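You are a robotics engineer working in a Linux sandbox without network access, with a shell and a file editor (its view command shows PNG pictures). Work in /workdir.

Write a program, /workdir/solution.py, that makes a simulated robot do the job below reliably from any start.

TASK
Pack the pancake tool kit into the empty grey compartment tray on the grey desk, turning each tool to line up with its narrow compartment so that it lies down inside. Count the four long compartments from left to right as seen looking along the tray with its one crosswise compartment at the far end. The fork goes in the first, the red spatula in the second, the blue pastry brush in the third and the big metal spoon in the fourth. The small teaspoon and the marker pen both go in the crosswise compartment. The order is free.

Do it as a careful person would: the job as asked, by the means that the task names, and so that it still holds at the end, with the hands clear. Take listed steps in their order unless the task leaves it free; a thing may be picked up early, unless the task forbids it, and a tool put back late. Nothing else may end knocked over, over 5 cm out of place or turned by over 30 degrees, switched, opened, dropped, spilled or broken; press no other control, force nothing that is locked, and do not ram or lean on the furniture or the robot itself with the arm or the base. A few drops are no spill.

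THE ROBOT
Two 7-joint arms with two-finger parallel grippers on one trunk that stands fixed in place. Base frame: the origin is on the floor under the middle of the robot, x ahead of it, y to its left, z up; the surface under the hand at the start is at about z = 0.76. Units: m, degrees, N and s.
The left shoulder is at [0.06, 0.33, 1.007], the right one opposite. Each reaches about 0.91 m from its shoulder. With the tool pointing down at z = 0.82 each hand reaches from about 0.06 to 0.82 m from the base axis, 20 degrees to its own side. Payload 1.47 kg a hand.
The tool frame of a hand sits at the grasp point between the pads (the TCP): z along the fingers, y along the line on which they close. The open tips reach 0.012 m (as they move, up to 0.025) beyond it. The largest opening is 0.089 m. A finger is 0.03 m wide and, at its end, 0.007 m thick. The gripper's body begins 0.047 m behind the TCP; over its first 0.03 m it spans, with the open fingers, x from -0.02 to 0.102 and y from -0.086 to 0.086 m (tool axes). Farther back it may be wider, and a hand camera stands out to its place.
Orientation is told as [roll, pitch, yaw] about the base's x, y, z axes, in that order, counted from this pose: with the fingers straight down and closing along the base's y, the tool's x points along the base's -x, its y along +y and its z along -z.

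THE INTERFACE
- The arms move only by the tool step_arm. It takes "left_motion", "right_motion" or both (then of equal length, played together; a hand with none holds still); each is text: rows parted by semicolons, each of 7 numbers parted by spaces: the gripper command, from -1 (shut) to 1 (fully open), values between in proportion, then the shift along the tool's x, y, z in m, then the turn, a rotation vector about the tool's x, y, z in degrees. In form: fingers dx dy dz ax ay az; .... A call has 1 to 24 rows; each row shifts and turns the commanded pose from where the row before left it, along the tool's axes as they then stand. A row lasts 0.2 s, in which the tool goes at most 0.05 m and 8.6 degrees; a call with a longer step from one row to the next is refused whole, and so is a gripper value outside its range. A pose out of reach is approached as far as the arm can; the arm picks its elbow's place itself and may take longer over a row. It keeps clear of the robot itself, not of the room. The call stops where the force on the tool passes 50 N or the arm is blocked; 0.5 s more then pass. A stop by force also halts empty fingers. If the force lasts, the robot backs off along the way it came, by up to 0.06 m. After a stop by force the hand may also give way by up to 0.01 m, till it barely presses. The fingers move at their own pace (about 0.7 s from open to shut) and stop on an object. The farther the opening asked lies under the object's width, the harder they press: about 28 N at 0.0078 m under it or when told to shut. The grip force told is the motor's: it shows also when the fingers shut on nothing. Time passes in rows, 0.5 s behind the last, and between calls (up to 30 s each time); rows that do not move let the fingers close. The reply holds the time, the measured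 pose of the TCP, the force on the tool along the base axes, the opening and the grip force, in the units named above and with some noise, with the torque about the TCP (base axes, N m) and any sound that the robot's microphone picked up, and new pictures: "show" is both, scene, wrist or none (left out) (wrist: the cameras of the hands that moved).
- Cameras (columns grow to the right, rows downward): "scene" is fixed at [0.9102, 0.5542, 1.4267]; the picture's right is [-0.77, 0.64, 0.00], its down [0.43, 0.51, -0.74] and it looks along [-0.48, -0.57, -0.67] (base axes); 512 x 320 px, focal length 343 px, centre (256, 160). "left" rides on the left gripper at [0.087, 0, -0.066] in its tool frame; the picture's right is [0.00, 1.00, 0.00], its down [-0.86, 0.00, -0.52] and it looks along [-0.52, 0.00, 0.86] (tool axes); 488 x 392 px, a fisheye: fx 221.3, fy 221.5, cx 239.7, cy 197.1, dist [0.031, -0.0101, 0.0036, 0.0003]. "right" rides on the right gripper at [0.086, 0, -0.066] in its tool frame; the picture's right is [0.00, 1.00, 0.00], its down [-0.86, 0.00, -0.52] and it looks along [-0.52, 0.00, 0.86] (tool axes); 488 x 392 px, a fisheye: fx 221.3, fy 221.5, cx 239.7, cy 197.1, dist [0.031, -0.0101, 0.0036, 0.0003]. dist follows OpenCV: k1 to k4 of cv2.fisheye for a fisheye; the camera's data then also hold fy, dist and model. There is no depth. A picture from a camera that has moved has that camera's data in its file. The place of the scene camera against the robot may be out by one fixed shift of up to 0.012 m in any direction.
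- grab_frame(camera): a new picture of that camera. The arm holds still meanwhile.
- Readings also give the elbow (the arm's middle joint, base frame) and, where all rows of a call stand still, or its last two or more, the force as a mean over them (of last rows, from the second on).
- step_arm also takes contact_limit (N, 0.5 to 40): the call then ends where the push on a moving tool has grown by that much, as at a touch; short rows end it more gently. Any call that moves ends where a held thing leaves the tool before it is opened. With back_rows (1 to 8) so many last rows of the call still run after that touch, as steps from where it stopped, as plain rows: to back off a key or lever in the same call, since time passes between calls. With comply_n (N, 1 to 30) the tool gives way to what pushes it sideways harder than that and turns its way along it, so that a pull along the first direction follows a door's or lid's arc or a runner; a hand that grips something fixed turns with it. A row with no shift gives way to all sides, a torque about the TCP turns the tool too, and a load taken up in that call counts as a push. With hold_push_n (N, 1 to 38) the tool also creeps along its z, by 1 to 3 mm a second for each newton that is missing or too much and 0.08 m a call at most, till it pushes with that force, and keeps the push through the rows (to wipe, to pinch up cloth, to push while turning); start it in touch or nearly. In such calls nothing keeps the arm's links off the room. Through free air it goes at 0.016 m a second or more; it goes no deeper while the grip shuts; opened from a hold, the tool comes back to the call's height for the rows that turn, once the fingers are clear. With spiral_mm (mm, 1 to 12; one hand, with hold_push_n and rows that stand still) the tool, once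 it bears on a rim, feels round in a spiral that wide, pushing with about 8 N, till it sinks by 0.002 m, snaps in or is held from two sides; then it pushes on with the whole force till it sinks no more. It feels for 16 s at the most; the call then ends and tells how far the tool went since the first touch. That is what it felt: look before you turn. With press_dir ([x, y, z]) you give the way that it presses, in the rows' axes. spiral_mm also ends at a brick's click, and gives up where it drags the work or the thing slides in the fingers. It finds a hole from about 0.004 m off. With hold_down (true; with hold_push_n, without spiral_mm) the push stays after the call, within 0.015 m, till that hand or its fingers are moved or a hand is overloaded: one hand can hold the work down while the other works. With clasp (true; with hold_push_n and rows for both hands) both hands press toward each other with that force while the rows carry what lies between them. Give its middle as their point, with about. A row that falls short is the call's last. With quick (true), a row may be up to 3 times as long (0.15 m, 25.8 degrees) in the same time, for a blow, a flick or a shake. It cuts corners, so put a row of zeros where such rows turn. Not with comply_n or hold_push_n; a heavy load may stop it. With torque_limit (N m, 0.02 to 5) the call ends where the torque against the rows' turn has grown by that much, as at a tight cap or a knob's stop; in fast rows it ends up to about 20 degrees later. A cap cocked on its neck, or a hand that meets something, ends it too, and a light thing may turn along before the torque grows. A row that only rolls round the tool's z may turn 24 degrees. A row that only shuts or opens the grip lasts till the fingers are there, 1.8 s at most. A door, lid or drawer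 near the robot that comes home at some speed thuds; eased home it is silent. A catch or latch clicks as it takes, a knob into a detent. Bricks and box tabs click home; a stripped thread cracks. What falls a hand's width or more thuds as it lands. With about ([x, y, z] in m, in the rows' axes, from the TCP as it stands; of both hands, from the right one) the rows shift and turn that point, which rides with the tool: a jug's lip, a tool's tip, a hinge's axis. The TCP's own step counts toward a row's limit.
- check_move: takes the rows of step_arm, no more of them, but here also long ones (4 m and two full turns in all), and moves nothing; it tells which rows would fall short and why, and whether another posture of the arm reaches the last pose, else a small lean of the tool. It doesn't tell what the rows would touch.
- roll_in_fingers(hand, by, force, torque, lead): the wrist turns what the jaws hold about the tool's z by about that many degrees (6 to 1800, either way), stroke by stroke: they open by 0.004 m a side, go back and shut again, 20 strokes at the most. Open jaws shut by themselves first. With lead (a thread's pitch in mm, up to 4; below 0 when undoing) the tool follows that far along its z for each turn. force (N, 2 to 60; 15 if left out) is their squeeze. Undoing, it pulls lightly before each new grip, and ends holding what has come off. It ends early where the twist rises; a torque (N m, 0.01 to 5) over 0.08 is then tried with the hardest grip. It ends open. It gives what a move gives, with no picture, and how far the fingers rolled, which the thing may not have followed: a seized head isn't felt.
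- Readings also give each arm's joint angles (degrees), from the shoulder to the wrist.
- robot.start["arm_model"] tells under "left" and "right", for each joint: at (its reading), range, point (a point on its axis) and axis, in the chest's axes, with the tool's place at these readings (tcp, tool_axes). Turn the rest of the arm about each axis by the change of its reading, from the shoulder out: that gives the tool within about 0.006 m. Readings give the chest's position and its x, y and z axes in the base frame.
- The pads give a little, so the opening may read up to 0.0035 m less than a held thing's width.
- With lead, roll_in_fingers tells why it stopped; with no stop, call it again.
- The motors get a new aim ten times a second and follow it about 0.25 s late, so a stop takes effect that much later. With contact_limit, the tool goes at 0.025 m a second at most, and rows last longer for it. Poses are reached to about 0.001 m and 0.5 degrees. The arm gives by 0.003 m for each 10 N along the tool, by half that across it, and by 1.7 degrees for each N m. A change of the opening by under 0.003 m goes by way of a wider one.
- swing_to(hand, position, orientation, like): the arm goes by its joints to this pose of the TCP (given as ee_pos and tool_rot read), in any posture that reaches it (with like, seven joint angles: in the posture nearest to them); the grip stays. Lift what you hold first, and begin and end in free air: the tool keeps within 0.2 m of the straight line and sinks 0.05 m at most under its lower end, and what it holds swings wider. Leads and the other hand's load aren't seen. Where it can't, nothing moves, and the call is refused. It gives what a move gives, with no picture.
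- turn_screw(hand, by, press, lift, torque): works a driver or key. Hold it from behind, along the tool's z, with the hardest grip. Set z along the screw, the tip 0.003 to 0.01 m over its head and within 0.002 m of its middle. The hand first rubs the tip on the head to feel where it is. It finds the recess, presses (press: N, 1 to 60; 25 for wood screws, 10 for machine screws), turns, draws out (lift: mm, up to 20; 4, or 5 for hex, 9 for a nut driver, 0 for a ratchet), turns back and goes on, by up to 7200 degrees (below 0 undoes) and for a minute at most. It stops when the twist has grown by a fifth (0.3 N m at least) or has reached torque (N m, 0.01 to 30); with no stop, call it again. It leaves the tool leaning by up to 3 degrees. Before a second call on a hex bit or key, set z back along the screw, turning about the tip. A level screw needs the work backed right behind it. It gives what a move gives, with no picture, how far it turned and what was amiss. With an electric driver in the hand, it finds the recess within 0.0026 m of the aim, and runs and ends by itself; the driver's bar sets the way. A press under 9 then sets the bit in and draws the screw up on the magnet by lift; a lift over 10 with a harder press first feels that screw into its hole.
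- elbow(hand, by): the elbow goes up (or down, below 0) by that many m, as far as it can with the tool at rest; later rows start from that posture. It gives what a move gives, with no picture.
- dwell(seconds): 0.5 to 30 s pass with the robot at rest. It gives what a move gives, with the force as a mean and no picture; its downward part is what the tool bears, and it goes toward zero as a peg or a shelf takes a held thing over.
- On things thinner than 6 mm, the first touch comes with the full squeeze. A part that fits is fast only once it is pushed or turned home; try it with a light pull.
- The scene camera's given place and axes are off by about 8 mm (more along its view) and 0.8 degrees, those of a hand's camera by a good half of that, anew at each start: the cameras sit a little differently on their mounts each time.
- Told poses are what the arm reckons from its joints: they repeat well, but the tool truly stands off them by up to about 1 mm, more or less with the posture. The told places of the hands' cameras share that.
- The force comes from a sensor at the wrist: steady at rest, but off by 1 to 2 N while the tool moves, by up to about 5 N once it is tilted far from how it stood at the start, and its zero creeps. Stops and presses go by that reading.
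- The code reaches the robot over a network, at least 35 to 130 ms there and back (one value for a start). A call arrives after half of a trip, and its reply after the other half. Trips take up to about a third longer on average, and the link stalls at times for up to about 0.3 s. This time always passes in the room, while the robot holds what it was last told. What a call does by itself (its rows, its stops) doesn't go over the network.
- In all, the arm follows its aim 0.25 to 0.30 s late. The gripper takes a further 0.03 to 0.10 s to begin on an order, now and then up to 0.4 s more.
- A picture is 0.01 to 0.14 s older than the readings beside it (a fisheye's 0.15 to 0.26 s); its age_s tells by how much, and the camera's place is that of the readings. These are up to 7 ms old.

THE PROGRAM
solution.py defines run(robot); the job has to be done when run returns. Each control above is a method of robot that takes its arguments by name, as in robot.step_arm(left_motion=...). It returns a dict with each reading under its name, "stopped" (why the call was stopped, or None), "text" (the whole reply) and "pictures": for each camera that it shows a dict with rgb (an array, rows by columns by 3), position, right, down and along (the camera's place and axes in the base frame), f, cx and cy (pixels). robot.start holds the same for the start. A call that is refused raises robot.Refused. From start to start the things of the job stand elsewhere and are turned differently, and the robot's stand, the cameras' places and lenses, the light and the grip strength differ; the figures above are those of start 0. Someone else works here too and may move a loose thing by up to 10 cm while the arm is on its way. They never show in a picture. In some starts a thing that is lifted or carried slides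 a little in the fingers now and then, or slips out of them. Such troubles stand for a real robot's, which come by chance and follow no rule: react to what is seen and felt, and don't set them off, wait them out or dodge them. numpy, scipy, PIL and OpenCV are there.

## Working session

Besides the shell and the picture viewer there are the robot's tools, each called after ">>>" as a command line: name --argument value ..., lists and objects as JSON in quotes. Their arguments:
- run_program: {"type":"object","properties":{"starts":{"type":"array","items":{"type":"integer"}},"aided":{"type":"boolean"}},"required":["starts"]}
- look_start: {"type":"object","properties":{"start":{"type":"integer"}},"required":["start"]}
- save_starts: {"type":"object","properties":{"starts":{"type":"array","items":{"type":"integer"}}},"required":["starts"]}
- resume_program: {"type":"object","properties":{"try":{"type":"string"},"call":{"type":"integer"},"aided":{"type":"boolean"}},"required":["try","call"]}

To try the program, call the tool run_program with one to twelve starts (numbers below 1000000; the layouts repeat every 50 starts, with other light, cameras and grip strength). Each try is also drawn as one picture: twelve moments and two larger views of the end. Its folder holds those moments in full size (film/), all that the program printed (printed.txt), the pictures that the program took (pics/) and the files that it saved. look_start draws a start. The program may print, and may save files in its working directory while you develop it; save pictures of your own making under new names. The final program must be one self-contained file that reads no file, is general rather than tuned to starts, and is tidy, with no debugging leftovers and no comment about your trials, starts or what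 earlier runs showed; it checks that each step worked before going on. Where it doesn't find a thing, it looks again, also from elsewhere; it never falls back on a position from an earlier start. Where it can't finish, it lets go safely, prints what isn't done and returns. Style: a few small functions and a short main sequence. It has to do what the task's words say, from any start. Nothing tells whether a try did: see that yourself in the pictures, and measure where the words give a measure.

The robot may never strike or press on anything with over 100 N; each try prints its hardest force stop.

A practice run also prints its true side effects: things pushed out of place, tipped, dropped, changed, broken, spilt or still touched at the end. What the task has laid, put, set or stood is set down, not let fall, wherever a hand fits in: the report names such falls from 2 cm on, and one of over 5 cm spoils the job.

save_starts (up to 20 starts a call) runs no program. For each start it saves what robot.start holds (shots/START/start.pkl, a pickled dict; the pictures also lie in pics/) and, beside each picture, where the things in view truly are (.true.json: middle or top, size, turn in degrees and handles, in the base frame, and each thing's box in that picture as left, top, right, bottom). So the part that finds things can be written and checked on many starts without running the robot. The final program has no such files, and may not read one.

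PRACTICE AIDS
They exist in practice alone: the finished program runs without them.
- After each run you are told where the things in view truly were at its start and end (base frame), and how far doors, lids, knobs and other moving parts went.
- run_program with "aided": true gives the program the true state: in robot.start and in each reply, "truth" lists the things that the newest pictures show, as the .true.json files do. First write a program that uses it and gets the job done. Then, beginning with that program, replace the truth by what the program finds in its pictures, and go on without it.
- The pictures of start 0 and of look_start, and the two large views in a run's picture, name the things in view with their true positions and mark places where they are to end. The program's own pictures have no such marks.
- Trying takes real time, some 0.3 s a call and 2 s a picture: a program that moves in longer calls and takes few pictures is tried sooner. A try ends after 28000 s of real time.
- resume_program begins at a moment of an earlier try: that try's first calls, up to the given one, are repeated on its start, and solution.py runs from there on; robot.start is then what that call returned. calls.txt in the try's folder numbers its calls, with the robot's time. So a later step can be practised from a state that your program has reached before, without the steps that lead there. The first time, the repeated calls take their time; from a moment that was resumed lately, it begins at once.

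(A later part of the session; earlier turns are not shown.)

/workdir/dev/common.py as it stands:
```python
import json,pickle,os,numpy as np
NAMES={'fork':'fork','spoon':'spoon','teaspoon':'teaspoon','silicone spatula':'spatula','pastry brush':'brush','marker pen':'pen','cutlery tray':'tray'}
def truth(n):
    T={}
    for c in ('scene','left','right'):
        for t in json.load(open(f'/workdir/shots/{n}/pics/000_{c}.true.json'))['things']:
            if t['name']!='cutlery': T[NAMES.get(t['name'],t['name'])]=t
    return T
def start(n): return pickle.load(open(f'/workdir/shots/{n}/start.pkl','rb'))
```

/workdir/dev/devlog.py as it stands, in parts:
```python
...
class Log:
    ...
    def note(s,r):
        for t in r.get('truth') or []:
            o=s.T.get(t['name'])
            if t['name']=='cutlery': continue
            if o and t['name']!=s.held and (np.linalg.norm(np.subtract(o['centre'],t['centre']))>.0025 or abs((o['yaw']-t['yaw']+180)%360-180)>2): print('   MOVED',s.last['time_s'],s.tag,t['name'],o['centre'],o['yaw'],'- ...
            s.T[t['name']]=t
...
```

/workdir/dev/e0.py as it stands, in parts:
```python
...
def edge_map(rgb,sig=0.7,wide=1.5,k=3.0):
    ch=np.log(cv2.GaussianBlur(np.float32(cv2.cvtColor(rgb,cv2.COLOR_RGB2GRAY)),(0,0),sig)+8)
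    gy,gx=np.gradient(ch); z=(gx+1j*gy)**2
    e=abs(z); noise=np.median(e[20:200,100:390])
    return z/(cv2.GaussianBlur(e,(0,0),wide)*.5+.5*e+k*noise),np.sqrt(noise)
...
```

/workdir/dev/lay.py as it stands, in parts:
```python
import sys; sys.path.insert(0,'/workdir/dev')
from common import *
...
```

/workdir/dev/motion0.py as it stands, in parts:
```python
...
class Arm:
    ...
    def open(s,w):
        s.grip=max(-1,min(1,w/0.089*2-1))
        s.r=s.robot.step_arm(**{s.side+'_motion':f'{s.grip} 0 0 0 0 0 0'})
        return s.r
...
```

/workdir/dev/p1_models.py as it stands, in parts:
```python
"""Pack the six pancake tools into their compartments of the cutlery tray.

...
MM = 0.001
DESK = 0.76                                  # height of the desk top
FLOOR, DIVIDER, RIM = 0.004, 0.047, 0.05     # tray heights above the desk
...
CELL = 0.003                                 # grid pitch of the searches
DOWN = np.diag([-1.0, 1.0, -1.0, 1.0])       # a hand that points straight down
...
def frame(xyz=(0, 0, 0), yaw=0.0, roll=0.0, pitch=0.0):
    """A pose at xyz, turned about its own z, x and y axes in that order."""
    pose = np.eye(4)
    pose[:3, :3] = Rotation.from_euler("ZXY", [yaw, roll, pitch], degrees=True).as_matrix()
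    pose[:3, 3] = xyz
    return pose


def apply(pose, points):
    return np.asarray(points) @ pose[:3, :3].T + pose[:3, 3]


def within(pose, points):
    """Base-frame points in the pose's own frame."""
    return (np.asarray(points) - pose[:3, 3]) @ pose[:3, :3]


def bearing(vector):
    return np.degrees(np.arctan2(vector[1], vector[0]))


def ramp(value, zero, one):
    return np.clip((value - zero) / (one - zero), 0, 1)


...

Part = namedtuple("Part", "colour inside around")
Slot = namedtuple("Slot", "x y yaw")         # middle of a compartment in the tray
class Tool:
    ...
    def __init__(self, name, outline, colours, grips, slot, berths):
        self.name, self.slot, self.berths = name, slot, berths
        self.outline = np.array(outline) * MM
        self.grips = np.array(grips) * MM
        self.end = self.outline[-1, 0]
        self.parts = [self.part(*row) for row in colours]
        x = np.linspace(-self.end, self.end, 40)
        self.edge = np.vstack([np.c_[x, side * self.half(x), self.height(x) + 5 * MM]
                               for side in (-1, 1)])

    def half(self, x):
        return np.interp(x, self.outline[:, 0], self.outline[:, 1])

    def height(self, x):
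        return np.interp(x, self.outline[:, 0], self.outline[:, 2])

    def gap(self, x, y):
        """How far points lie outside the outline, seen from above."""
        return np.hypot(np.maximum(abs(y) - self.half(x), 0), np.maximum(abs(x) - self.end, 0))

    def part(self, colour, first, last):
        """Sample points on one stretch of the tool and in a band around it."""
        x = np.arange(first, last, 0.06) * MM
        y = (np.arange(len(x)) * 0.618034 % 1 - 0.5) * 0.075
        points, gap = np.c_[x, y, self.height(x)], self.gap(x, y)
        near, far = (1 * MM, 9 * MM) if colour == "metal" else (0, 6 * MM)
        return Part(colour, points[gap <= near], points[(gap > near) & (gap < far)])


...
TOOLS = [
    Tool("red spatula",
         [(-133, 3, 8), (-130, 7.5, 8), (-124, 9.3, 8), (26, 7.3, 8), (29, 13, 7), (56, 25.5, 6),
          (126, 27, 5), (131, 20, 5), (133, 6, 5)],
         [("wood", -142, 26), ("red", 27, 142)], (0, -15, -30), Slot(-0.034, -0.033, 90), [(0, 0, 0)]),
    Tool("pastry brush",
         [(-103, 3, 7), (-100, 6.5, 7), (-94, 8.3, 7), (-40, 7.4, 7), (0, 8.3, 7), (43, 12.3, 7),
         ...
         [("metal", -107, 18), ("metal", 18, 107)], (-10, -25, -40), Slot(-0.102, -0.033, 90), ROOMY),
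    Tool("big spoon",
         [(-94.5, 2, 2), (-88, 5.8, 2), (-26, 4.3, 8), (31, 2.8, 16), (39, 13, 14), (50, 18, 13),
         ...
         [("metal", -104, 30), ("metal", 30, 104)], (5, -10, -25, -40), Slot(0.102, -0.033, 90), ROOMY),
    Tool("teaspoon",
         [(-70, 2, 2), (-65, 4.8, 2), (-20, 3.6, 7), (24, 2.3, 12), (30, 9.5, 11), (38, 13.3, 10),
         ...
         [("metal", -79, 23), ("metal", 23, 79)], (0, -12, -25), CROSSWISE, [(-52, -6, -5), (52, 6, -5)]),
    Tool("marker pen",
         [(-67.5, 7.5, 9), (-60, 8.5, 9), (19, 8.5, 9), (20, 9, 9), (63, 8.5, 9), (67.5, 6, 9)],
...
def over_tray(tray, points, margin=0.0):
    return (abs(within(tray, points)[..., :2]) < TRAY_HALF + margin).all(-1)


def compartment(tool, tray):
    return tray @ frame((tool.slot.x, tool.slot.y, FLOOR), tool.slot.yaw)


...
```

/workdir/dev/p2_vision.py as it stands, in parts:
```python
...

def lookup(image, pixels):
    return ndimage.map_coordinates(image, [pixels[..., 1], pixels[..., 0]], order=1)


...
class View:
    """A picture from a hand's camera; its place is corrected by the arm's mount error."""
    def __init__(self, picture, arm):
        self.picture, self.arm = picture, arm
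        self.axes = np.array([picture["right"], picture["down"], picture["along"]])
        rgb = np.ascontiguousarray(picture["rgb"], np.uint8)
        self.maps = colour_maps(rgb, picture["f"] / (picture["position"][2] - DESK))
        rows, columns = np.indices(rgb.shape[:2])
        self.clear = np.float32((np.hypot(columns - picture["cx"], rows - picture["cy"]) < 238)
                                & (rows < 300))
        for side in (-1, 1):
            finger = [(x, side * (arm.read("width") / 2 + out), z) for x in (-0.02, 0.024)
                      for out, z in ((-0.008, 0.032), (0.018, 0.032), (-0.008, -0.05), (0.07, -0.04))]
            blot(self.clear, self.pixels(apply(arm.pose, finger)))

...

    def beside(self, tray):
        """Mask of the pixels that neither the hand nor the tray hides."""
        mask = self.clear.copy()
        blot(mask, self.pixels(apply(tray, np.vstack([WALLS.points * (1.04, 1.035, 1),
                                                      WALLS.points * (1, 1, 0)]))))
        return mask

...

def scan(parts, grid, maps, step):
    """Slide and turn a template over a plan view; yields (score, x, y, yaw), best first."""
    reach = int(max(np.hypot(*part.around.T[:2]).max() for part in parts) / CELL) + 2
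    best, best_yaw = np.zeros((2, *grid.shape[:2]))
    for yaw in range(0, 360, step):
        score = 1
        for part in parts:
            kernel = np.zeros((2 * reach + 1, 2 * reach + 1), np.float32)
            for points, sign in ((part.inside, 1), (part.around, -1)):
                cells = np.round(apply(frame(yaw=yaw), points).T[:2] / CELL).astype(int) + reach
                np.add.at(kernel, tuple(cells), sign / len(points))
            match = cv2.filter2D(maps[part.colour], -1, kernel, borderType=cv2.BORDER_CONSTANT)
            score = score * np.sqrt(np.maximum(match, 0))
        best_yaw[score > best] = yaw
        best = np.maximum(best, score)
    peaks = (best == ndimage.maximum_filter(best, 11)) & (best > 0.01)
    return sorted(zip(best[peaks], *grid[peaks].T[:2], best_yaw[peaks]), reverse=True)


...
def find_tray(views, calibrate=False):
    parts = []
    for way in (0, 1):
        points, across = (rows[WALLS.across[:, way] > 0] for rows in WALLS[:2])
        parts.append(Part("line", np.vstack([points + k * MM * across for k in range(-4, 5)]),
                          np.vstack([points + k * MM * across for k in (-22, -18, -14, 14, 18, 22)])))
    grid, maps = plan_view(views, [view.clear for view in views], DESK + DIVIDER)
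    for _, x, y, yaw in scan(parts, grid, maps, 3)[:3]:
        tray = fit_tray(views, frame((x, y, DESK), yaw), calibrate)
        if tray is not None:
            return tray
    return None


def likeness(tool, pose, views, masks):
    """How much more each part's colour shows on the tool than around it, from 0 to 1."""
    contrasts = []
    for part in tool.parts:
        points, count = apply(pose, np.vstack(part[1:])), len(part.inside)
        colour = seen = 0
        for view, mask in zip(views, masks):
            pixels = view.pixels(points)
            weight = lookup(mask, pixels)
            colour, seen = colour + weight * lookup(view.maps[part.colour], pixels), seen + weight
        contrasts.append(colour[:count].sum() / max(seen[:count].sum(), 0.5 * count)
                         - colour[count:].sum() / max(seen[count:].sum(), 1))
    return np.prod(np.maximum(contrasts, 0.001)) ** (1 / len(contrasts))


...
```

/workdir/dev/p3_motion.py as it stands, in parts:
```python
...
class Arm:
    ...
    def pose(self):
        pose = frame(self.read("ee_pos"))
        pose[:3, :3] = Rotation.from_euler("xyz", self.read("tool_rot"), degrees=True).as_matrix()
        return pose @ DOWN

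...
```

View /tmp/m0.png

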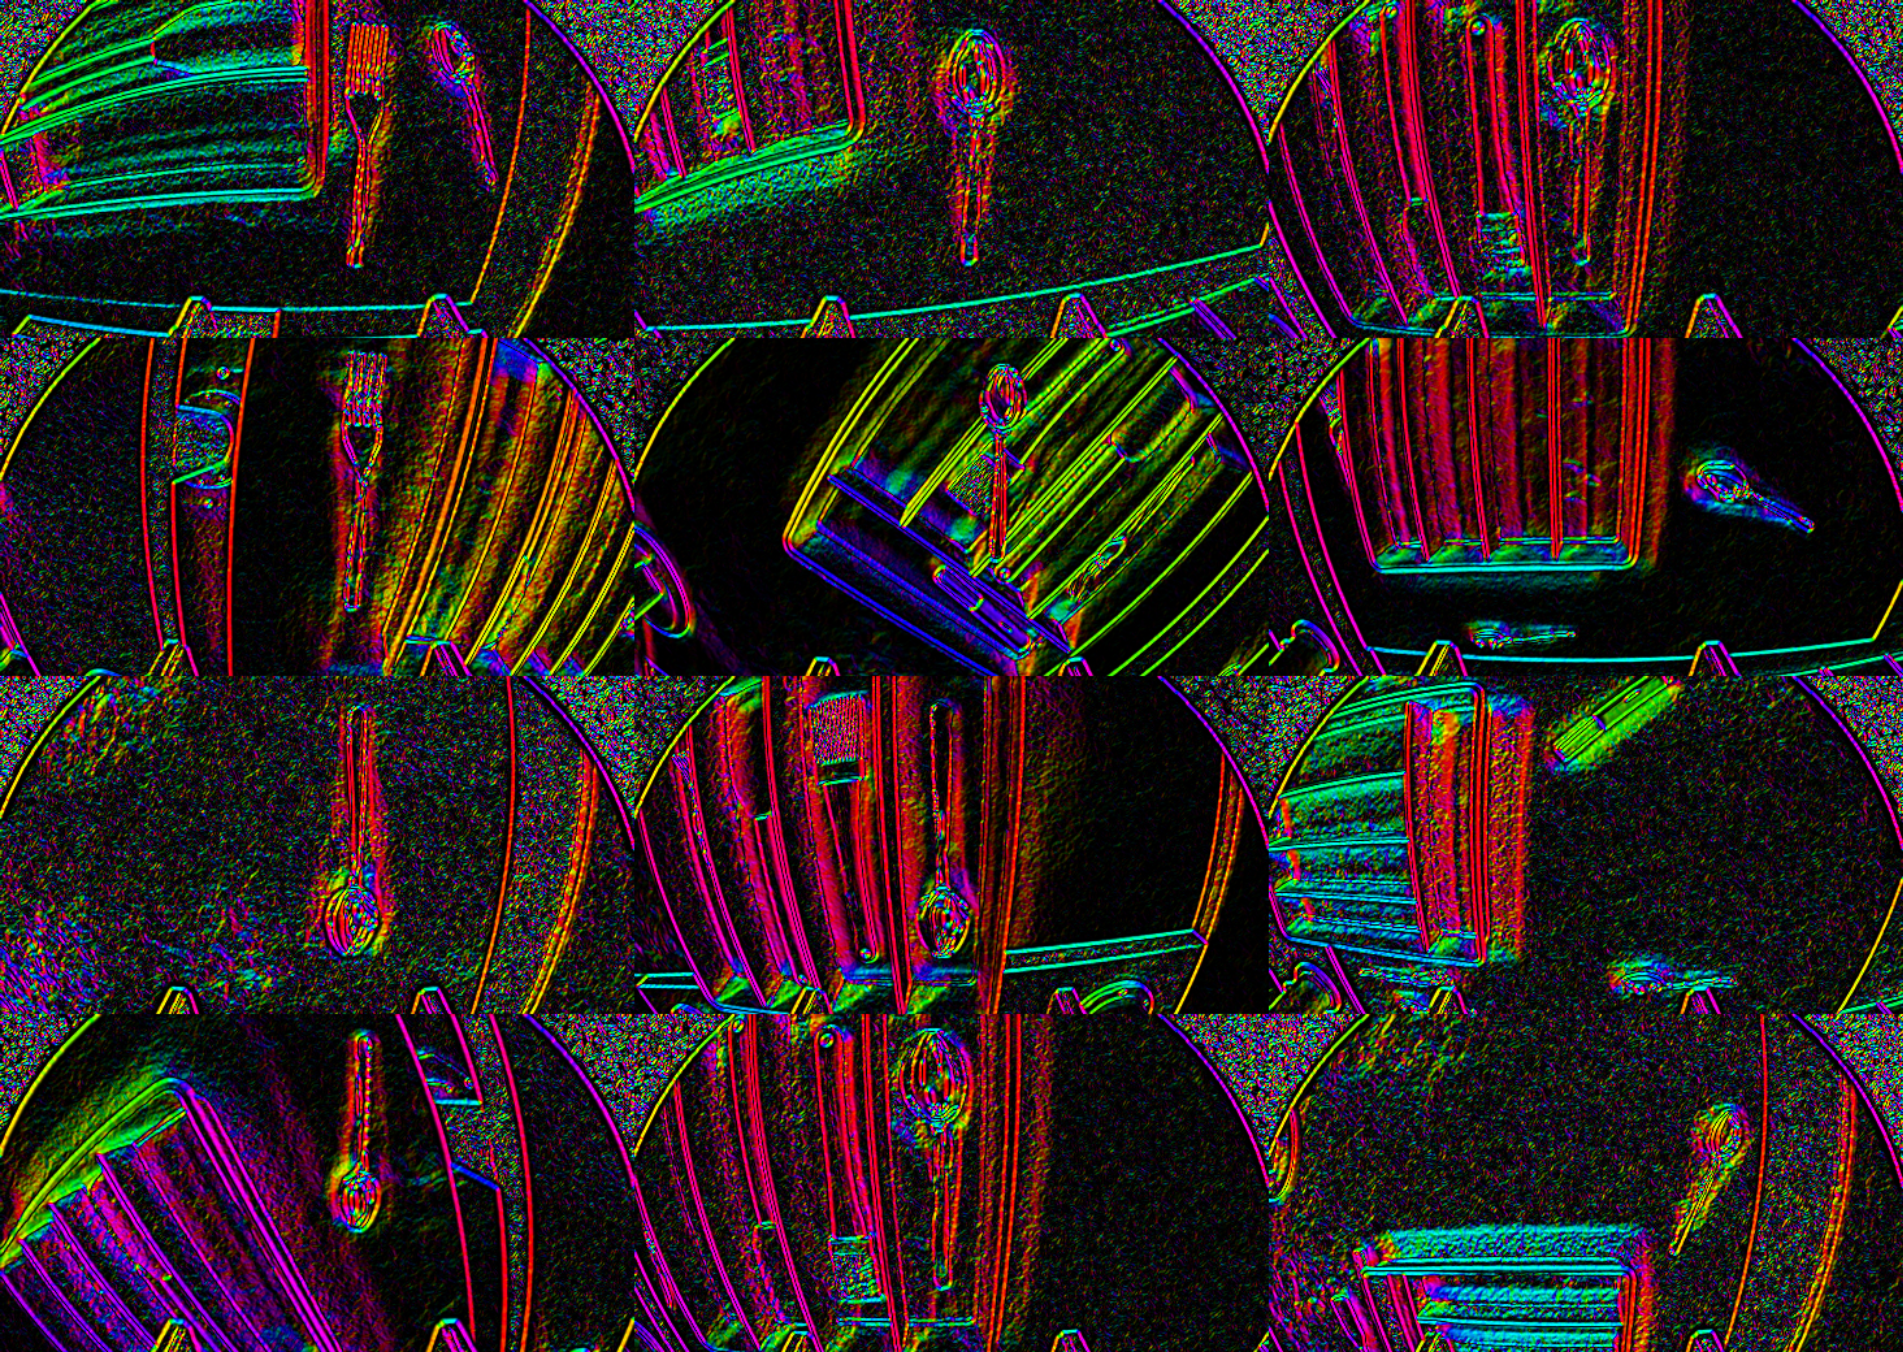

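```bash
cd /workdir; cp -r dev dev_bak1; python - <<'E'
s=open('dev/p1_models.py').read()
s=s.replace('''Part = namedtuple("Part", "colour inside around")''','''Part = namedtuple("Part", "colour inside around sides")''')
s=s.replace('''        """Sample points on one stretch of the tool and in a band around it."""
        x = np.arange(first, last, 0.06) * MM
        y = (np.arange(len(x)) * 0.618034 % 1 - 0.5) * 0.075
        points, gap = np.c_[x, y, self.height(x)], self.gap(x, y)
        near, far = (1 * MM, 9 * MM) if colour == "metal" else (0, 6 * MM)
        return Part(colour, points[gap <= near], points[(gap > near) & (gap < far)])
''','''        """Sample points on one stretch of the tool, in a band around it and along its two sides."""
        x = np.arange(first, last, 0.08) * MM
        y = (np.arange(len(x)) * 0.618034 % 1 - 0.5) * 0.075
        points, gap = np.c_[x, y, self.height(x)], self.gap(x, y)
        near, far = (1 * MM, 9 * MM) if colour == "metal" else (0, 6 * MM)
        sides = self.sides(np.linspace(max(x[0], -self.end), min(x[-1], self.end), 50))
        return Part(colour, points[gap <= near], points[(gap > near) & (gap < far)], sides)
''')
s=s.replace('''        x = np.linspace(-self.end, self.end, 40)
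        self.edge = np.vstack([np.c_[x, side * self.half(x), self.height(x) + 5 * MM]
                               for side in (-1, 1)])
''','''        self.edge = np.vstack(self.sides(np.linspace(-self.end, self.end, 40))) + (0, 0, 5 * MM)
''')
s=s.replace('''    def gap(self, x, y):''','''    def sides(self, x):
        return np.array([np.c_[x, side * self.half(x), self.height(x)] for side in (-1, 1)])

    def gap(self, x, y):''')
s=s.replace('''def compartment(tool, tray):''','''def zone(x, y):
    """A number for the compartment at tray coordinates: 0 outside the tray, below 0 on a wall."""
    columns = (-0.147, -0.135, -0.071, -0.065, -0.003, 0.003, 0.065, 0.071, 0.135, 0.147)
    rows = (-0.182, -0.170, 0.102, 0.108, 0.170, 0.182)
    inside = [[1, -1, 2, -1, 3, -1, 4], [-1] * 7, [5] * 7]
    return ZONES[np.searchsorted(rows, y), np.searchsorted(columns, x)]


ZONES = np.pad(np.pad([[1, -1, 2, -1, 3, -1, 4], [-1] * 7, [5] * 7], 1, constant_values=-1), 1)


def compartment(tool, tray):''').replace('''    inside = [[1, -1, 2, -1, 3, -1, 4], [-1] * 7, [5] * 7]
''','')
open('dev/p1_models.py','w').write(s)

s=open('dev/p2_vision.py').read()
a=s.index('    def beside(self, tray):'); b=s.index('def scan(')
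s=s[:a]+'''    def sees(self, points, tray=None):
        """How well points show: not at all behind the hand or in line with a wall of the tray."""
        rays = self.picture["position"] - points
        weight = lookup(self.clear, self.pixels(points)) * ramp(rays[..., 2] / np.linalg.norm(rays, axis=-1), 0.55, 0.9)
        if tray is None:
            return weight
        points, rays = within(tray, points), rays @ tray[:3, :3]
        crossing = points + rays * (DIVIDER + MM - points[..., 2:]) / rays[..., 2:]
        own, crossed = (zone(where[..., 0], where[..., 1]) for where in (points, crossing))
        return weight * (crossed >= 0) * ((own == crossed) | (points[..., 2] > DIVIDER))


def plan_view(views, height, tray=None):
    """The views merged into top-down colour maps of the level plane at that height."""
    cameras = np.array([view.picture["position"] for view in views])
    span = np.minimum(1.1 * (cameras[:, 2:] - DESK), 0.3)
    low, high = (cameras[:, :2] - span).min(0), (cameras[:, :2] + span).max(0)
    x, y = np.mgrid[low[0]:high[0]:CELL / 2, low[1]:high[1]:CELL / 2]
    grid = np.dstack([x, y, np.full(x.shape, height)])
    maps, total = dict.fromkeys(views[0].maps, 0), 0.1
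    for view in views:
        pixels, weight = view.pixels(grid), view.sees(grid, tray)
        total = total + weight
        maps = {colour: maps[colour] + weight * lookup(view.maps[colour], pixels) for colour in maps}
    return grid[::2, ::2], {colour: cv2.pyrDown(np.float32(maps[colour] / total)) for colour in maps}


'''+s[b:]
s=s.replace('''def lookup(image, pixels):
    return ndimage.map_coordinates(image, [pixels[..., 1], pixels[..., 0]], order=1)
''','''def edge_map(rgb):
    """Sharp edges as complex numbers: about 1 long, at twice the angle of the edge's normal."""
    level = np.log(cv2.GaussianBlur(np.float32(rgb), (0, 0), 0.7) + 8)
    down, right = np.gradient(level - cv2.GaussianBlur(level, (0, 0), 3), axis=(0, 1))
    edges = ((right + 1j * down) ** 2).sum(2)
    strength = abs(edges)
    return 2 * edges / (strength + cv2.GaussianBlur(strength, (0, 0), 1.5) * 2 + 8 * np.median(strength[20:200, 100:390]))


def lookup(image, pixels):
    """The image's values at an array of (column, row); zero outside it."""
    places = np.float32(pixels).reshape(len(pixels), -1, 2)
    return cv2.remap(image, places, None, cv2.INTER_LINEAR).reshape(pixels.shape[:-1] + image.shape[2:])
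''')
s=s.replace('''        rows, columns = np.indices(rgb.shape[:2])''','''        edges = edge_map(rgb)
        self.edges = np.float32(np.dstack([edges.real, edges.imag]))
        rows, columns = np.indices(rgb.shape[:2])''')
s=s.replace('''for k in (-22, -18, -14, 14, 18, 22)])))
    grid, maps = plan_view(views, [view.clear for view in views], DESK + DIVIDER)''','''for k in (-22, -18, -14, 14, 18, 22)]), None))
    grid, maps = plan_view(views, DESK + DIVIDER)''')
a=s.index('def likeness(')
s=s[:a]+'''def contrast(part, pose, views, weights):
    """How much more the part's colour shows on it than around it."""
    shares = []
    for points, seen, unseen in zip(part[1:3], weights, (0, 0.25)):
        points = apply(pose, points)
        colour = sum(weight @ lookup(view.maps[part.colour], view.pixels(points)) for view, weight in zip(views, seen))
        lacking = max(0.3 * len(points) - seen.sum(), 0)
        shares.append((colour + unseen * lacking) / (seen.sum() + lacking))
    return shares[0] - shares[1]


def contour(part, pose, views, seen):
    """How well the pictures' edges run along each of the part's two sides."""
    total = 0
    for view, weight in zip(views, seen):
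        pixels = view.pixels(apply(pose, part.sides))
        run = np.gradient(pixels @ (1, 1j), axis=1)
        total = total - (weight * (lookup(view.edges, pixels) @ (1, 1j) * run.conj() / run).real).sum(1)
    return total / np.maximum(seen.sum((0, 2)), 15)


def cues(tool, pose, views, weights, edges=True):
    out = [contrast(part, pose, views, seen) for part, seen in zip(tool.parts, weights)]
    if edges:
        for part, seen in zip(tool.parts, weights):
            out += list(contour(part, pose, views, seen[2]))
    return np.array(out)


def likeness(c):
    c = np.log(np.maximum(c, 0) + 0.03 * np.exp(np.minimum(c, 0) * 10))
    return np.exp(c[:2].mean() if len(c) == 2 else (c[:2].mean() + c[2:].mean()) / 2) - 0.03


def sight(tool, pose, views, tray):
    return [[np.array([view.sees(apply(pose, points), tray) for view in views]) for points in part[1:]]
            for part in tool.parts]


def climb(merit, steps):
    """The nearby maximum of merit, searched from zero with these first steps."""
    simplex = np.vstack([np.zeros(len(steps)), np.eye(len(steps))])
    result = optimize.minimize(lambda change: -merit(change * steps), simplex[0], method="Nelder-Mead",
                               options={"initial_simplex": simplex, "xatol": 0.1, "fatol": 0.002})
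    return result.x * steps


def fit_tool(tool, pose, views, tray, flat):
    """Refine a tool's pose; unless it lies flat on the desk, its height and slope too."""
    def moved(x, y, yaw, z=0.0, pitch=0.0):
        return pose @ frame((x, y, z), yaw, pitch=pitch)

    steps = np.array([3 * MM, 2 * MM, 2] + ([] if flat else [8 * MM, 5]))
    for edges in (False, True):
        weights = sight(tool, pose, views, tray)
        pose = moved(*climb(lambda change: likeness(cues(tool, moved(*change), views, weights, edges)), steps / (1 + edges)))
    c = cues(tool, pose, views, sight(tool, pose, views, tray))
    return likeness(c), pose, tool, c


def find_tools(views, tray):
    """The poses of the tools that the views show, on the desk or in or on the tray."""
    guesses = []
    plans = {level: plan_view(views, DESK + level + 8 * MM, tray) for level in (0, DIVIDER)}
    for tool in TOOLS:
        spots = []
        for level, plan in plans.items():
            spots += [(x, y, max(level, FLOOR * over_tray(tray, (x, y, 0))), yaw) for score, x, y, yaw in scan(tool.parts, *plan, 6)
                      if score > 0.06 and (level == 0 or over_tray(tray, (x, y, 0), 0.04))][:4 if level == 0 else 2]
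        guesses += [fit_tool(tool, frame((x, y, DESK + level), yaw), views, tray, level == 0) for x, y, level, yaw in spots]
    found = {}
    find_tools.last = guesses
    for score, pose, tool, _ in sorted(guesses, key=lambda guess: -guess[0]):
        body = apply(pose, np.vstack([part.inside for part in tool.parts]))
        taken = any(np.mean(other.gap(*within(place, body).T[:2]) < 4 * MM) > 0.4
                    for other, place in found.items())
        if score > 0.2 and tool not in found and not taken:
            found[tool] = pose
    return found

'''
open('dev/p2_vision.py','w').write(s)
E
cat > dev/off.py <<'E'
import sys,time,re; sys.path.insert(0,'/workdir/dev')
from common import *
exec(open('/workdir/dev/p1_models.py').read()+open('/workdir/dev/p2_vision.py').read())
np.set_printoptions(precision=1,suppress=True,linewidth=190)
KEY={'red spatula':'silicone spatula','pastry brush':'pastry brush','fork':'fork','big spoon':'spoon','teaspoon':'teaspoon','marker pen':'marker pen'}
SH={'red spatula':'spat','pastry brush':'brush','fork':'fork','big spoon':'spoon','teaspoon':'tea','marker pen':'pen'}
BY={KEY[t.name]:t for t in TOOLS}
class FakeArm:
    def __init__(s,side): s.side=side; s.mount=np.zeros(6)
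    def set(s,r): s.reply=r; return s
    def read(s,k): return s.reply[s.side+'_'+k]
    @property
    def pose(s):
        p=frame(s.read('ee_pos')); p[:3,:3]=Rotation.from_euler('xyz',s.read('tool_rot'),degrees=True).as_matrix(); return p@DOWN
def tpose(t): return frame((*t['centre'][:2],t['foot_top_z'][0]),t['yaw'])
def err(p,t):
    if p is None: return None
    return np.r_[within(tpose(t),p[:3,3])*1000,(bearing(p[:3,0])-t['yaw']+180)%360-180]
def good(p,t):
    e=err(p,t); return abs(e[0])<15 and abs(e[1])<8 and abs(e[3])<10
def report(found,T):
    o=''
    for tool in TOOLS:
        k=KEY[tool.name]
        G=[g for g in find_tools.last if g[2] is tool]
        a=max([g[0] for g in G if good(g[1],T[k])],default=0);b=max([g[0] for g in G if not good(g[1],T[k])],default=0)
        e=err(found.get(tool),T[k])
        if e is None and max(a,b)<.15: continue
        o+=f" {SH[tool.name]} {100*a:.0f}/{100*b:.0f} "+('-' if e is None else ' '.join(f'{round(v)}' for v in e)+(' BAD' if not good(found[tool],T[k]) else ''))+' |'
    return o
class Run:
    def __init__(s,name):
        s.D=pickle.load(open(f'/workdir/runs/{name}/log.pkl','rb')); s.A={k:FakeArm(k) for k in ('left','right')}; s.name=name
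        for k in s.A:
            ids=[i for i,d in enumerate(s.D) if d[0]==k and d[3].startswith('survey')][:4]
            s.tray=find_tray(s.views(ids),True); s.t0=tpose(s.D[ids[0]][4]['cutlery tray'])
    def views(s,ids): return [View(s.D[i][2],s.A[s.D[i][0]].set(s.D[i][1])) for i in ids]
    def tray_at(s,i): return tpose(s.D[i][4]['cutlery tray'])@np.linalg.inv(s.t0)@s.tray
    def groups(s,pat):
        for (side,tag),g in itertools.groupby(range(len(s.D)),lambda i:(s.D[i][0],s.D[i][3])):
            g=list(g)
            if re.search(pat,f'#{g[0]} {tag}'): yield tag,g
def draw(view,items,scale=2):
    im=view.picture['rgb'][:300,:,::-1]; im=np.clip(im*(125/np.median(im[20:200,100:390])),0,255).astype(np.uint8)
    im=cv2.resize(im,None,fx=scale,fy=scale,interpolation=cv2.INTER_CUBIC)
    for tool,pose,col in items:
        for side in view.pixels(apply(pose,tool.sides(np.linspace(-tool.end,tool.end,70)))):
            for p in side: cv2.circle(im,tuple(int(v) for v in np.round((p+.5)*scale-.5)),1 if scale>2 else 0,col,-1)
    return im
def tile(ims,n,f='/tmp/m0.png'):
    while len(ims)%n: ims.append(ims[0]*0)
    cv2.imwrite(f,np.vstack([np.hstack(ims[i:i+n]) for i in range(0,len(ims),n)]))
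E
cat > dev/t3.py <<'E'
from off import *
cv2.setNumThreads(1)
for spec in sys.argv[1:]:
    name,pat=spec.split(':'); R=Run(name)
    for tag,g in R.groups(pat):
        V=R.views(g); t=time.time(); F=find_tools(V,R.tray_at(g[-1]))
        print(name[4:],g[0],tag[:11],report(F,R.D[g[-1]][4]),f'{time.time()-t:.0f}s',flush=True)
E
export OMP_NUM_THREADS=1; python dev/t3.py '006_start0:survey|close|check' > /tmp/a.txt & python dev/t3.py '006_start3:survey|close|check' >/tmp/b.txt; wait; cat /tmp/a.txt /tmp/b.txt
```

```text
start0 0 survey  fork 36/22 -1 2 0 0 | spoon 0/23 - | tea 34/30 -1 1 0 -1 | pen 67/42 9 2 0 -1 | 20s
start0 4 survey  spat 75/14 -1 0 0 0 | brush 70/14 -1 1 3 0 | fork 0/24 166 384 -1 2 BAD | spoon 29/22 4 1 0 1 | tea 0/30 245 398 2 150 BAD | pen 63/40 1 2 0 0 | 27s
start0 8 close silic  spat 79/13 -1 0 0 0 | brush 73/6 -2 0 0 -1 | fork 0/19 - | tea 0/16 - | 9s
start0 14 check silic  spat 86/0 0 -1 3 0 | fork 0/24 80 246 0 94 BAD | tea 0/17 - | pen 0/16 - | 5s
start0 15 close pastr  brush 75/11 -1 0 0 0 | fork 0/19 - | spoon 0/20 - | tea 0/27 198 264 -7 65 BAD | pen 0/18 - | 7s
start0 21 check pastr  spat 77/20 1 3 11 1 | brush 77/6 -1 0 2 0 | fork 0/22 - | spoon 0/20 - | tea 0/17 - | 8s
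start0 22 close marke  fork 0/38 - | spoon 0/27 - | tea 0/35 - | pen 67/35 3 2 0 -1 | 5s
start0 28 check marke  spat 28/17 -2 1 6 -2 | brush 56/46 -11 1 11 0 | fork 0/28 164 368 -17 169 BAD | spoon 0/38 - | tea 0/35 - | pen 47/34 -2 -1 41 -1 | 6s
start0 29 close fork  spat 72/0 0 -2 4 0 | fork 44/29 -2 1 0 0 | spoon 0/24 - | tea 39/29 -1 0 0 0 | pen 0/21 - | 6s
start0 35 check fork  spat 72/21 -1 -1 1 -1 | brush 31/24 4 -6 10 7 | fork 26/24 1 -3 -2 4 | spoon 0/25 - | tea 0/24 - | pen 0/18 - | 5s
start0 36 close teasp  fork 0/20 - | spoon 0/17 - | tea 34/15 -2 1 0 -1 | 7s
start0 42 check teasp  spat 63/19 0 1 -2 0 | brush 29/26 -3 -2 7 2 | fork 43/34 -3 -2 6 -1 | spoon 0/30 318 286 -45 91 BAD | tea 29/32 - | pen 69/25 9 2 0 1 | 8s
start0 43 close spoon  fork 0/19 - | spoon 30/9 1 0 0 0 | tea 0/19 - | pen 0/15 - | 9s
start0 49 check spoon  spat 0/35 7 2 5 -16 BAD | brush 72/11 -1 1 5 0 | fork 0/23 - | spoon 31/19 -2 0 20 -1 | tea 0/27 - | pen 0/19 - | 8s
start3 0 survey  fork 38/29 -6 1 0 0 | spoon 36/28 0 1 0 0 | tea 42/34 1 -1 0 1 | pen 33/36 -383 -839 0 -108 BAD | 21s
start3 4 survey  spat 76/14 -1 -1 0 0 | brush 71/9 -1 0 0 0 | fork 40/27 0 0 0 1 | spoon 41/27 1 0 0 0 | tea 0/33 155 -267 46 -90 BAD | pen 66/41 2 1 0 0 | 24s
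start3 8 close silic  spat 76/14 -1 0 0 0 | brush 70/8 3 0 0 0 | fork 0/17 - | spoon 0/15 - | 7s
start3 14 check silic  spat 84/0 -1 -1 3 0 | fork 0/40 -19 -2 0 -1 BAD | spoon 0/35 - | tea 0/33 161 -231 47 -83 BAD | pen 0/20 - | 6s
start3 15 close pastr  brush 75/7 2 0 0 0 | fork 0/23 30 -142 -18 -7 BAD | spoon 0/18 - | tea 0/25 37 -340 -25 90 BAD | 8s
start3 21 check pastr  spat 79/13 -1 0 1 2 | brush 71/7 1 1 4 0 | fork 0/32 - | spoon 0/16 - | tea 0/21 - | pen 0/28 -224 -206 39 134 BAD | 5s
start3 22 close marke  fork 0/27 - | spoon 0/22 - | tea 0/31 -340 -628 0 -12 BAD | pen 72/19 0 1 0 0 | 5s
start3 28 check marke  spat 45/41 -12 -1 13 1 | brush 16/6 - | fork 0/31 - | spoon 0/28 429 -143 -31 12 BAD | tea 0/26 - | pen 59/18 5 0 19 -3 | 5s
start3 29 close fork  spat 46/8 3 1 1 0 | fork 26/22 -3 -3 0 1 | spoon 0/21 - | tea 0/25 - | pen 0/25 -248 -276 -1 -96 BAD | 7s
start3 35 check fork  spat 79/16 0 1 -2 -1 | brush 46/10 1 0 2 -3 | fork 39/20 6 -3 -1 2 | spoon 0/24 - | tea 0/35 - | pen 0/28 -210 -203 -1 95 BAD | 6s
start3 36 close teasp  spat 28/9 0 -2 -3 4 | fork 0/27 -170 -110 44 42 BAD | spoon 0/27 - | tea 36/20 -1 2 0 2 | pen 0/15 - | 8s
start3 41 close teasp  spat 72/11 -2 0 5 1 | brush 63/8 -1 2 0 0 | fork 24/48 -7 -1 -8 2 | spoon 0/43 - | tea 38/41 1 -1 -3 2 | pen 56/41 -2 2 3 0 | 14s
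start3 47 check teasp  spat 22/13 0 1 4 -2 | brush 81/7 0 1 2 1 | fork 0/36 - | spoon 0/31 - | tea 46/30 -2 -2 11 0 | pen 71/34 10 1 13 0 | 9s
start3 48 close spoon  fork 0/23 - | spoon 29/13 3 4 0 -4 | tea 0/28 - | pen 0/18 - | 6s
start3 53 close spoon  brush 32/14 2 6 -5 3 | fork 0/25 -53 -301 -4 150 BAD | spoon 24/18 - | tea 0/30 26 -48 1 -165 BAD | pen 0/19 - | 11s
start3 58 close spoon  spat 10/18 - | brush 52/47 -1 -4 10 3 | fork 0/39 - | spoon 51/17 2 -2 0 1 | tea 0/32 - | pen 0/27 - | 12s
```

```bash
cd /workdir; cat > dev/t4.py <<'E'
from off import *
ims=[]; np.set_printoptions(precision=2)
for spec in sys.argv[1:]:
    name,pat=spec.split(':'); R=Run(name)
    for tag,g in R.groups(pat):
        V=R.views(g); F=find_tools(V,R.tray_at(g[-1])); T=R.D[g[-1]][4]; items=[]
        for s,p,tool,c in find_tools.last:
            ok=good(p,T[KEY[tool.name]])
            if (s>.25 or ok) and tool in TOOLS[2:]: items.append((tool,p,(0,255,0) if ok else (255,0,255))); print(name,g[0],SH[tool.name],ok,round(s,2),c,round(p[2,3]-DESK,3),round(p[2,0],2))
        ims.append(draw(V[0],items)[:520,150:850])
tile(ims,3)
E
python dev/t4.py '006_start0:#(22|43|49) ' '006_start3:#(14|29|41|48|53|58) '
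```

```text
006_start0 22 fork False 0.36 [0.24 0.5  0.24 0.35 0.58 0.43] 0.0 0.0
006_start0 22 fork False 0.38 [0.47 0.24 0.43 0.47 0.45 0.38] 0.0 0.0
006_start0 22 spoon False 0.27 [0.44 0.27 0.41 0.54 0.05 0.14] 0.0 0.0
006_start0 22 tea False 0.35 [0.34 0.51 0.35 0.35 0.36 0.17] 0.0 0.0
006_start0 22 tea False 0.32 [0.43 0.29 0.37 0.54 0.13 0.25] 0.0 0.0
006_start0 22 pen True 0.67 [0.91 0.35 0.87 0.94 0.57 0.87] 0.0 0.0
006_start0 22 pen False 0.35 [0.94 0.17 0.92 0.9  0.09 0.08] 0.0 0.0
006_start0 43 spoon True 0.3 [0.09 0.43 0.36 0.45 0.5  0.42] 0.0 0.0
006_start0 49 spoon True 0.28 [0.19 0.29 0.51 0.38 0.39 0.17] 0.008 0.01
006_start0 49 spoon True 0.31 [0.19 0.31 0.47 0.33 0.33 0.42] 0.018 -0.04
006_start0 49 tea False 0.27 [0.25 0.3  0.39 0.34 0.26 0.14] 0.003 0.06
006_start0 49 tea False 0.27 [0.19 0.29 0.46 0.42 0.31 0.16] 0.045 -0.03
006_start3 14 fork False 0.4 [0.46 0.34 0.4  0.67 0.37 0.29] 0.0 0.0
006_start3 14 fork False 0.27 [0.46 0.26 0.12 0.48 0.06 0.44] 0.044 -0.06
006_start3 14 spoon False 0.35 [0.52 0.31 0.43 0.58 0.37 0.08] 0.0 0.0
006_start3 14 tea False 0.33 [0.45 0.25 0.39 0.6  0.4  0.12] 0.0 0.0
006_start3 14 tea False 0.29 [0.4  0.38 0.17 0.53 0.15 0.15] 0.0 0.0
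006_start3 14 tea False 0.32 [0.49 0.27 0.31 0.65 0.33 0.08] 0.047 -0.0
006_start3 29 fork True 0.26 [0.16 0.33 0.29 0.21 0.33 0.36] 0.0 0.0
006_start3 41 fork False 0.47 [0.62 0.54 0.39 0.49 0.24 0.5 ] 0.005 0.07
006_start3 41 fork True 0.24 [0.2  0.21 0.21 0.47 0.22 0.28] -0.004 0.11
006_start3 41 fork False 0.48 [0.63 0.49 0.4  0.64 0.24 0.44] 0.011 0.17
006_start3 41 spoon False 0.43 [0.64 0.4  0.41 0.79 0.25 0.22] 0.009 0.08
006_start3 41 spoon False 0.42 [0.63 0.46 0.41 0.67 0.28 0.14] 0.003 0.06
006_start3 41 tea False 0.41 [0.57 0.47 0.34 0.45 0.26 0.25] 0.004 -0.1
006_start3 41 tea False 0.39 [0.61 0.33 0.36 0.72 0.38 0.11] 0.005 -0.06
006_start3 41 tea True 0.38 [0.45 0.36 0.5  0.54 0.35 0.19] 0.041 -0.09
006_start3 41 tea False 0.36 [0.56 0.46 0.35 0.43 0.11 0.22] 0.009 0.03
006_start3 41 pen True 0.56 [0.58 0.43 0.32 0.82 0.87 0.68] 0.004 -0.06
006_start3 41 pen False 0.41 [0.3  0.43 0.29 0.42 0.52 0.73] 0.023 -0.28
006_start3 48 spoon True 0.29 [0.16 0.49 0.34 0.21 0.31 0.36] 0.0 0.0
006_start3 48 tea False 0.28 [0.19 0.4  0.17 0.42 0.36 0.28] 0.0 0.0
006_start3 53 spoon True 0.24 [0.22 0.35 0.23 0.22 0.29 0.14] 0.0 0.0
006_start3 53 tea False 0.3 [0.35 0.21 0.3  0.38 0.48 0.21] 0.002 -0.09
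006_start3 53 tea False 0.25 [0.27 0.23 0.28 0.32 0.22 0.24] 0.0 0.0
006_start3 58 fork False 0.39 [0.62 0.35 0.32 0.66 0.25 0.22] 0.0 0.0
006_start3 58 fork False 0.27 [0.24 0.27 0.27 0.33 0.27 0.27] 0.043 -0.06
006_start3 58 spoon True 0.51 [0.59 0.35 0.54 0.67 0.52 0.53] 0.0 0.0
006_start3 58 spoon True 0.22 [0.21 0.29 0.2  0.2  0.2  0.18] 0.043 -0.16
006_start3 58 tea False 0.27 [0.62 0.25 0.4  0.8  0.01 0.1 ] 0.0 0.0
006_start3 58 tea False 0.32 [0.39 0.33 0.27 0.33 0.34 0.25] 0.0 0.0
006_start3 58 tea False 0.29 [0.3  0.22 0.24 0.41 0.35 0.32] 0.051 0.05
006_start3 58 pen False 0.27 [0.32 0.3  0.39 0.25 0.21 0.14] 0.0 0.0
```

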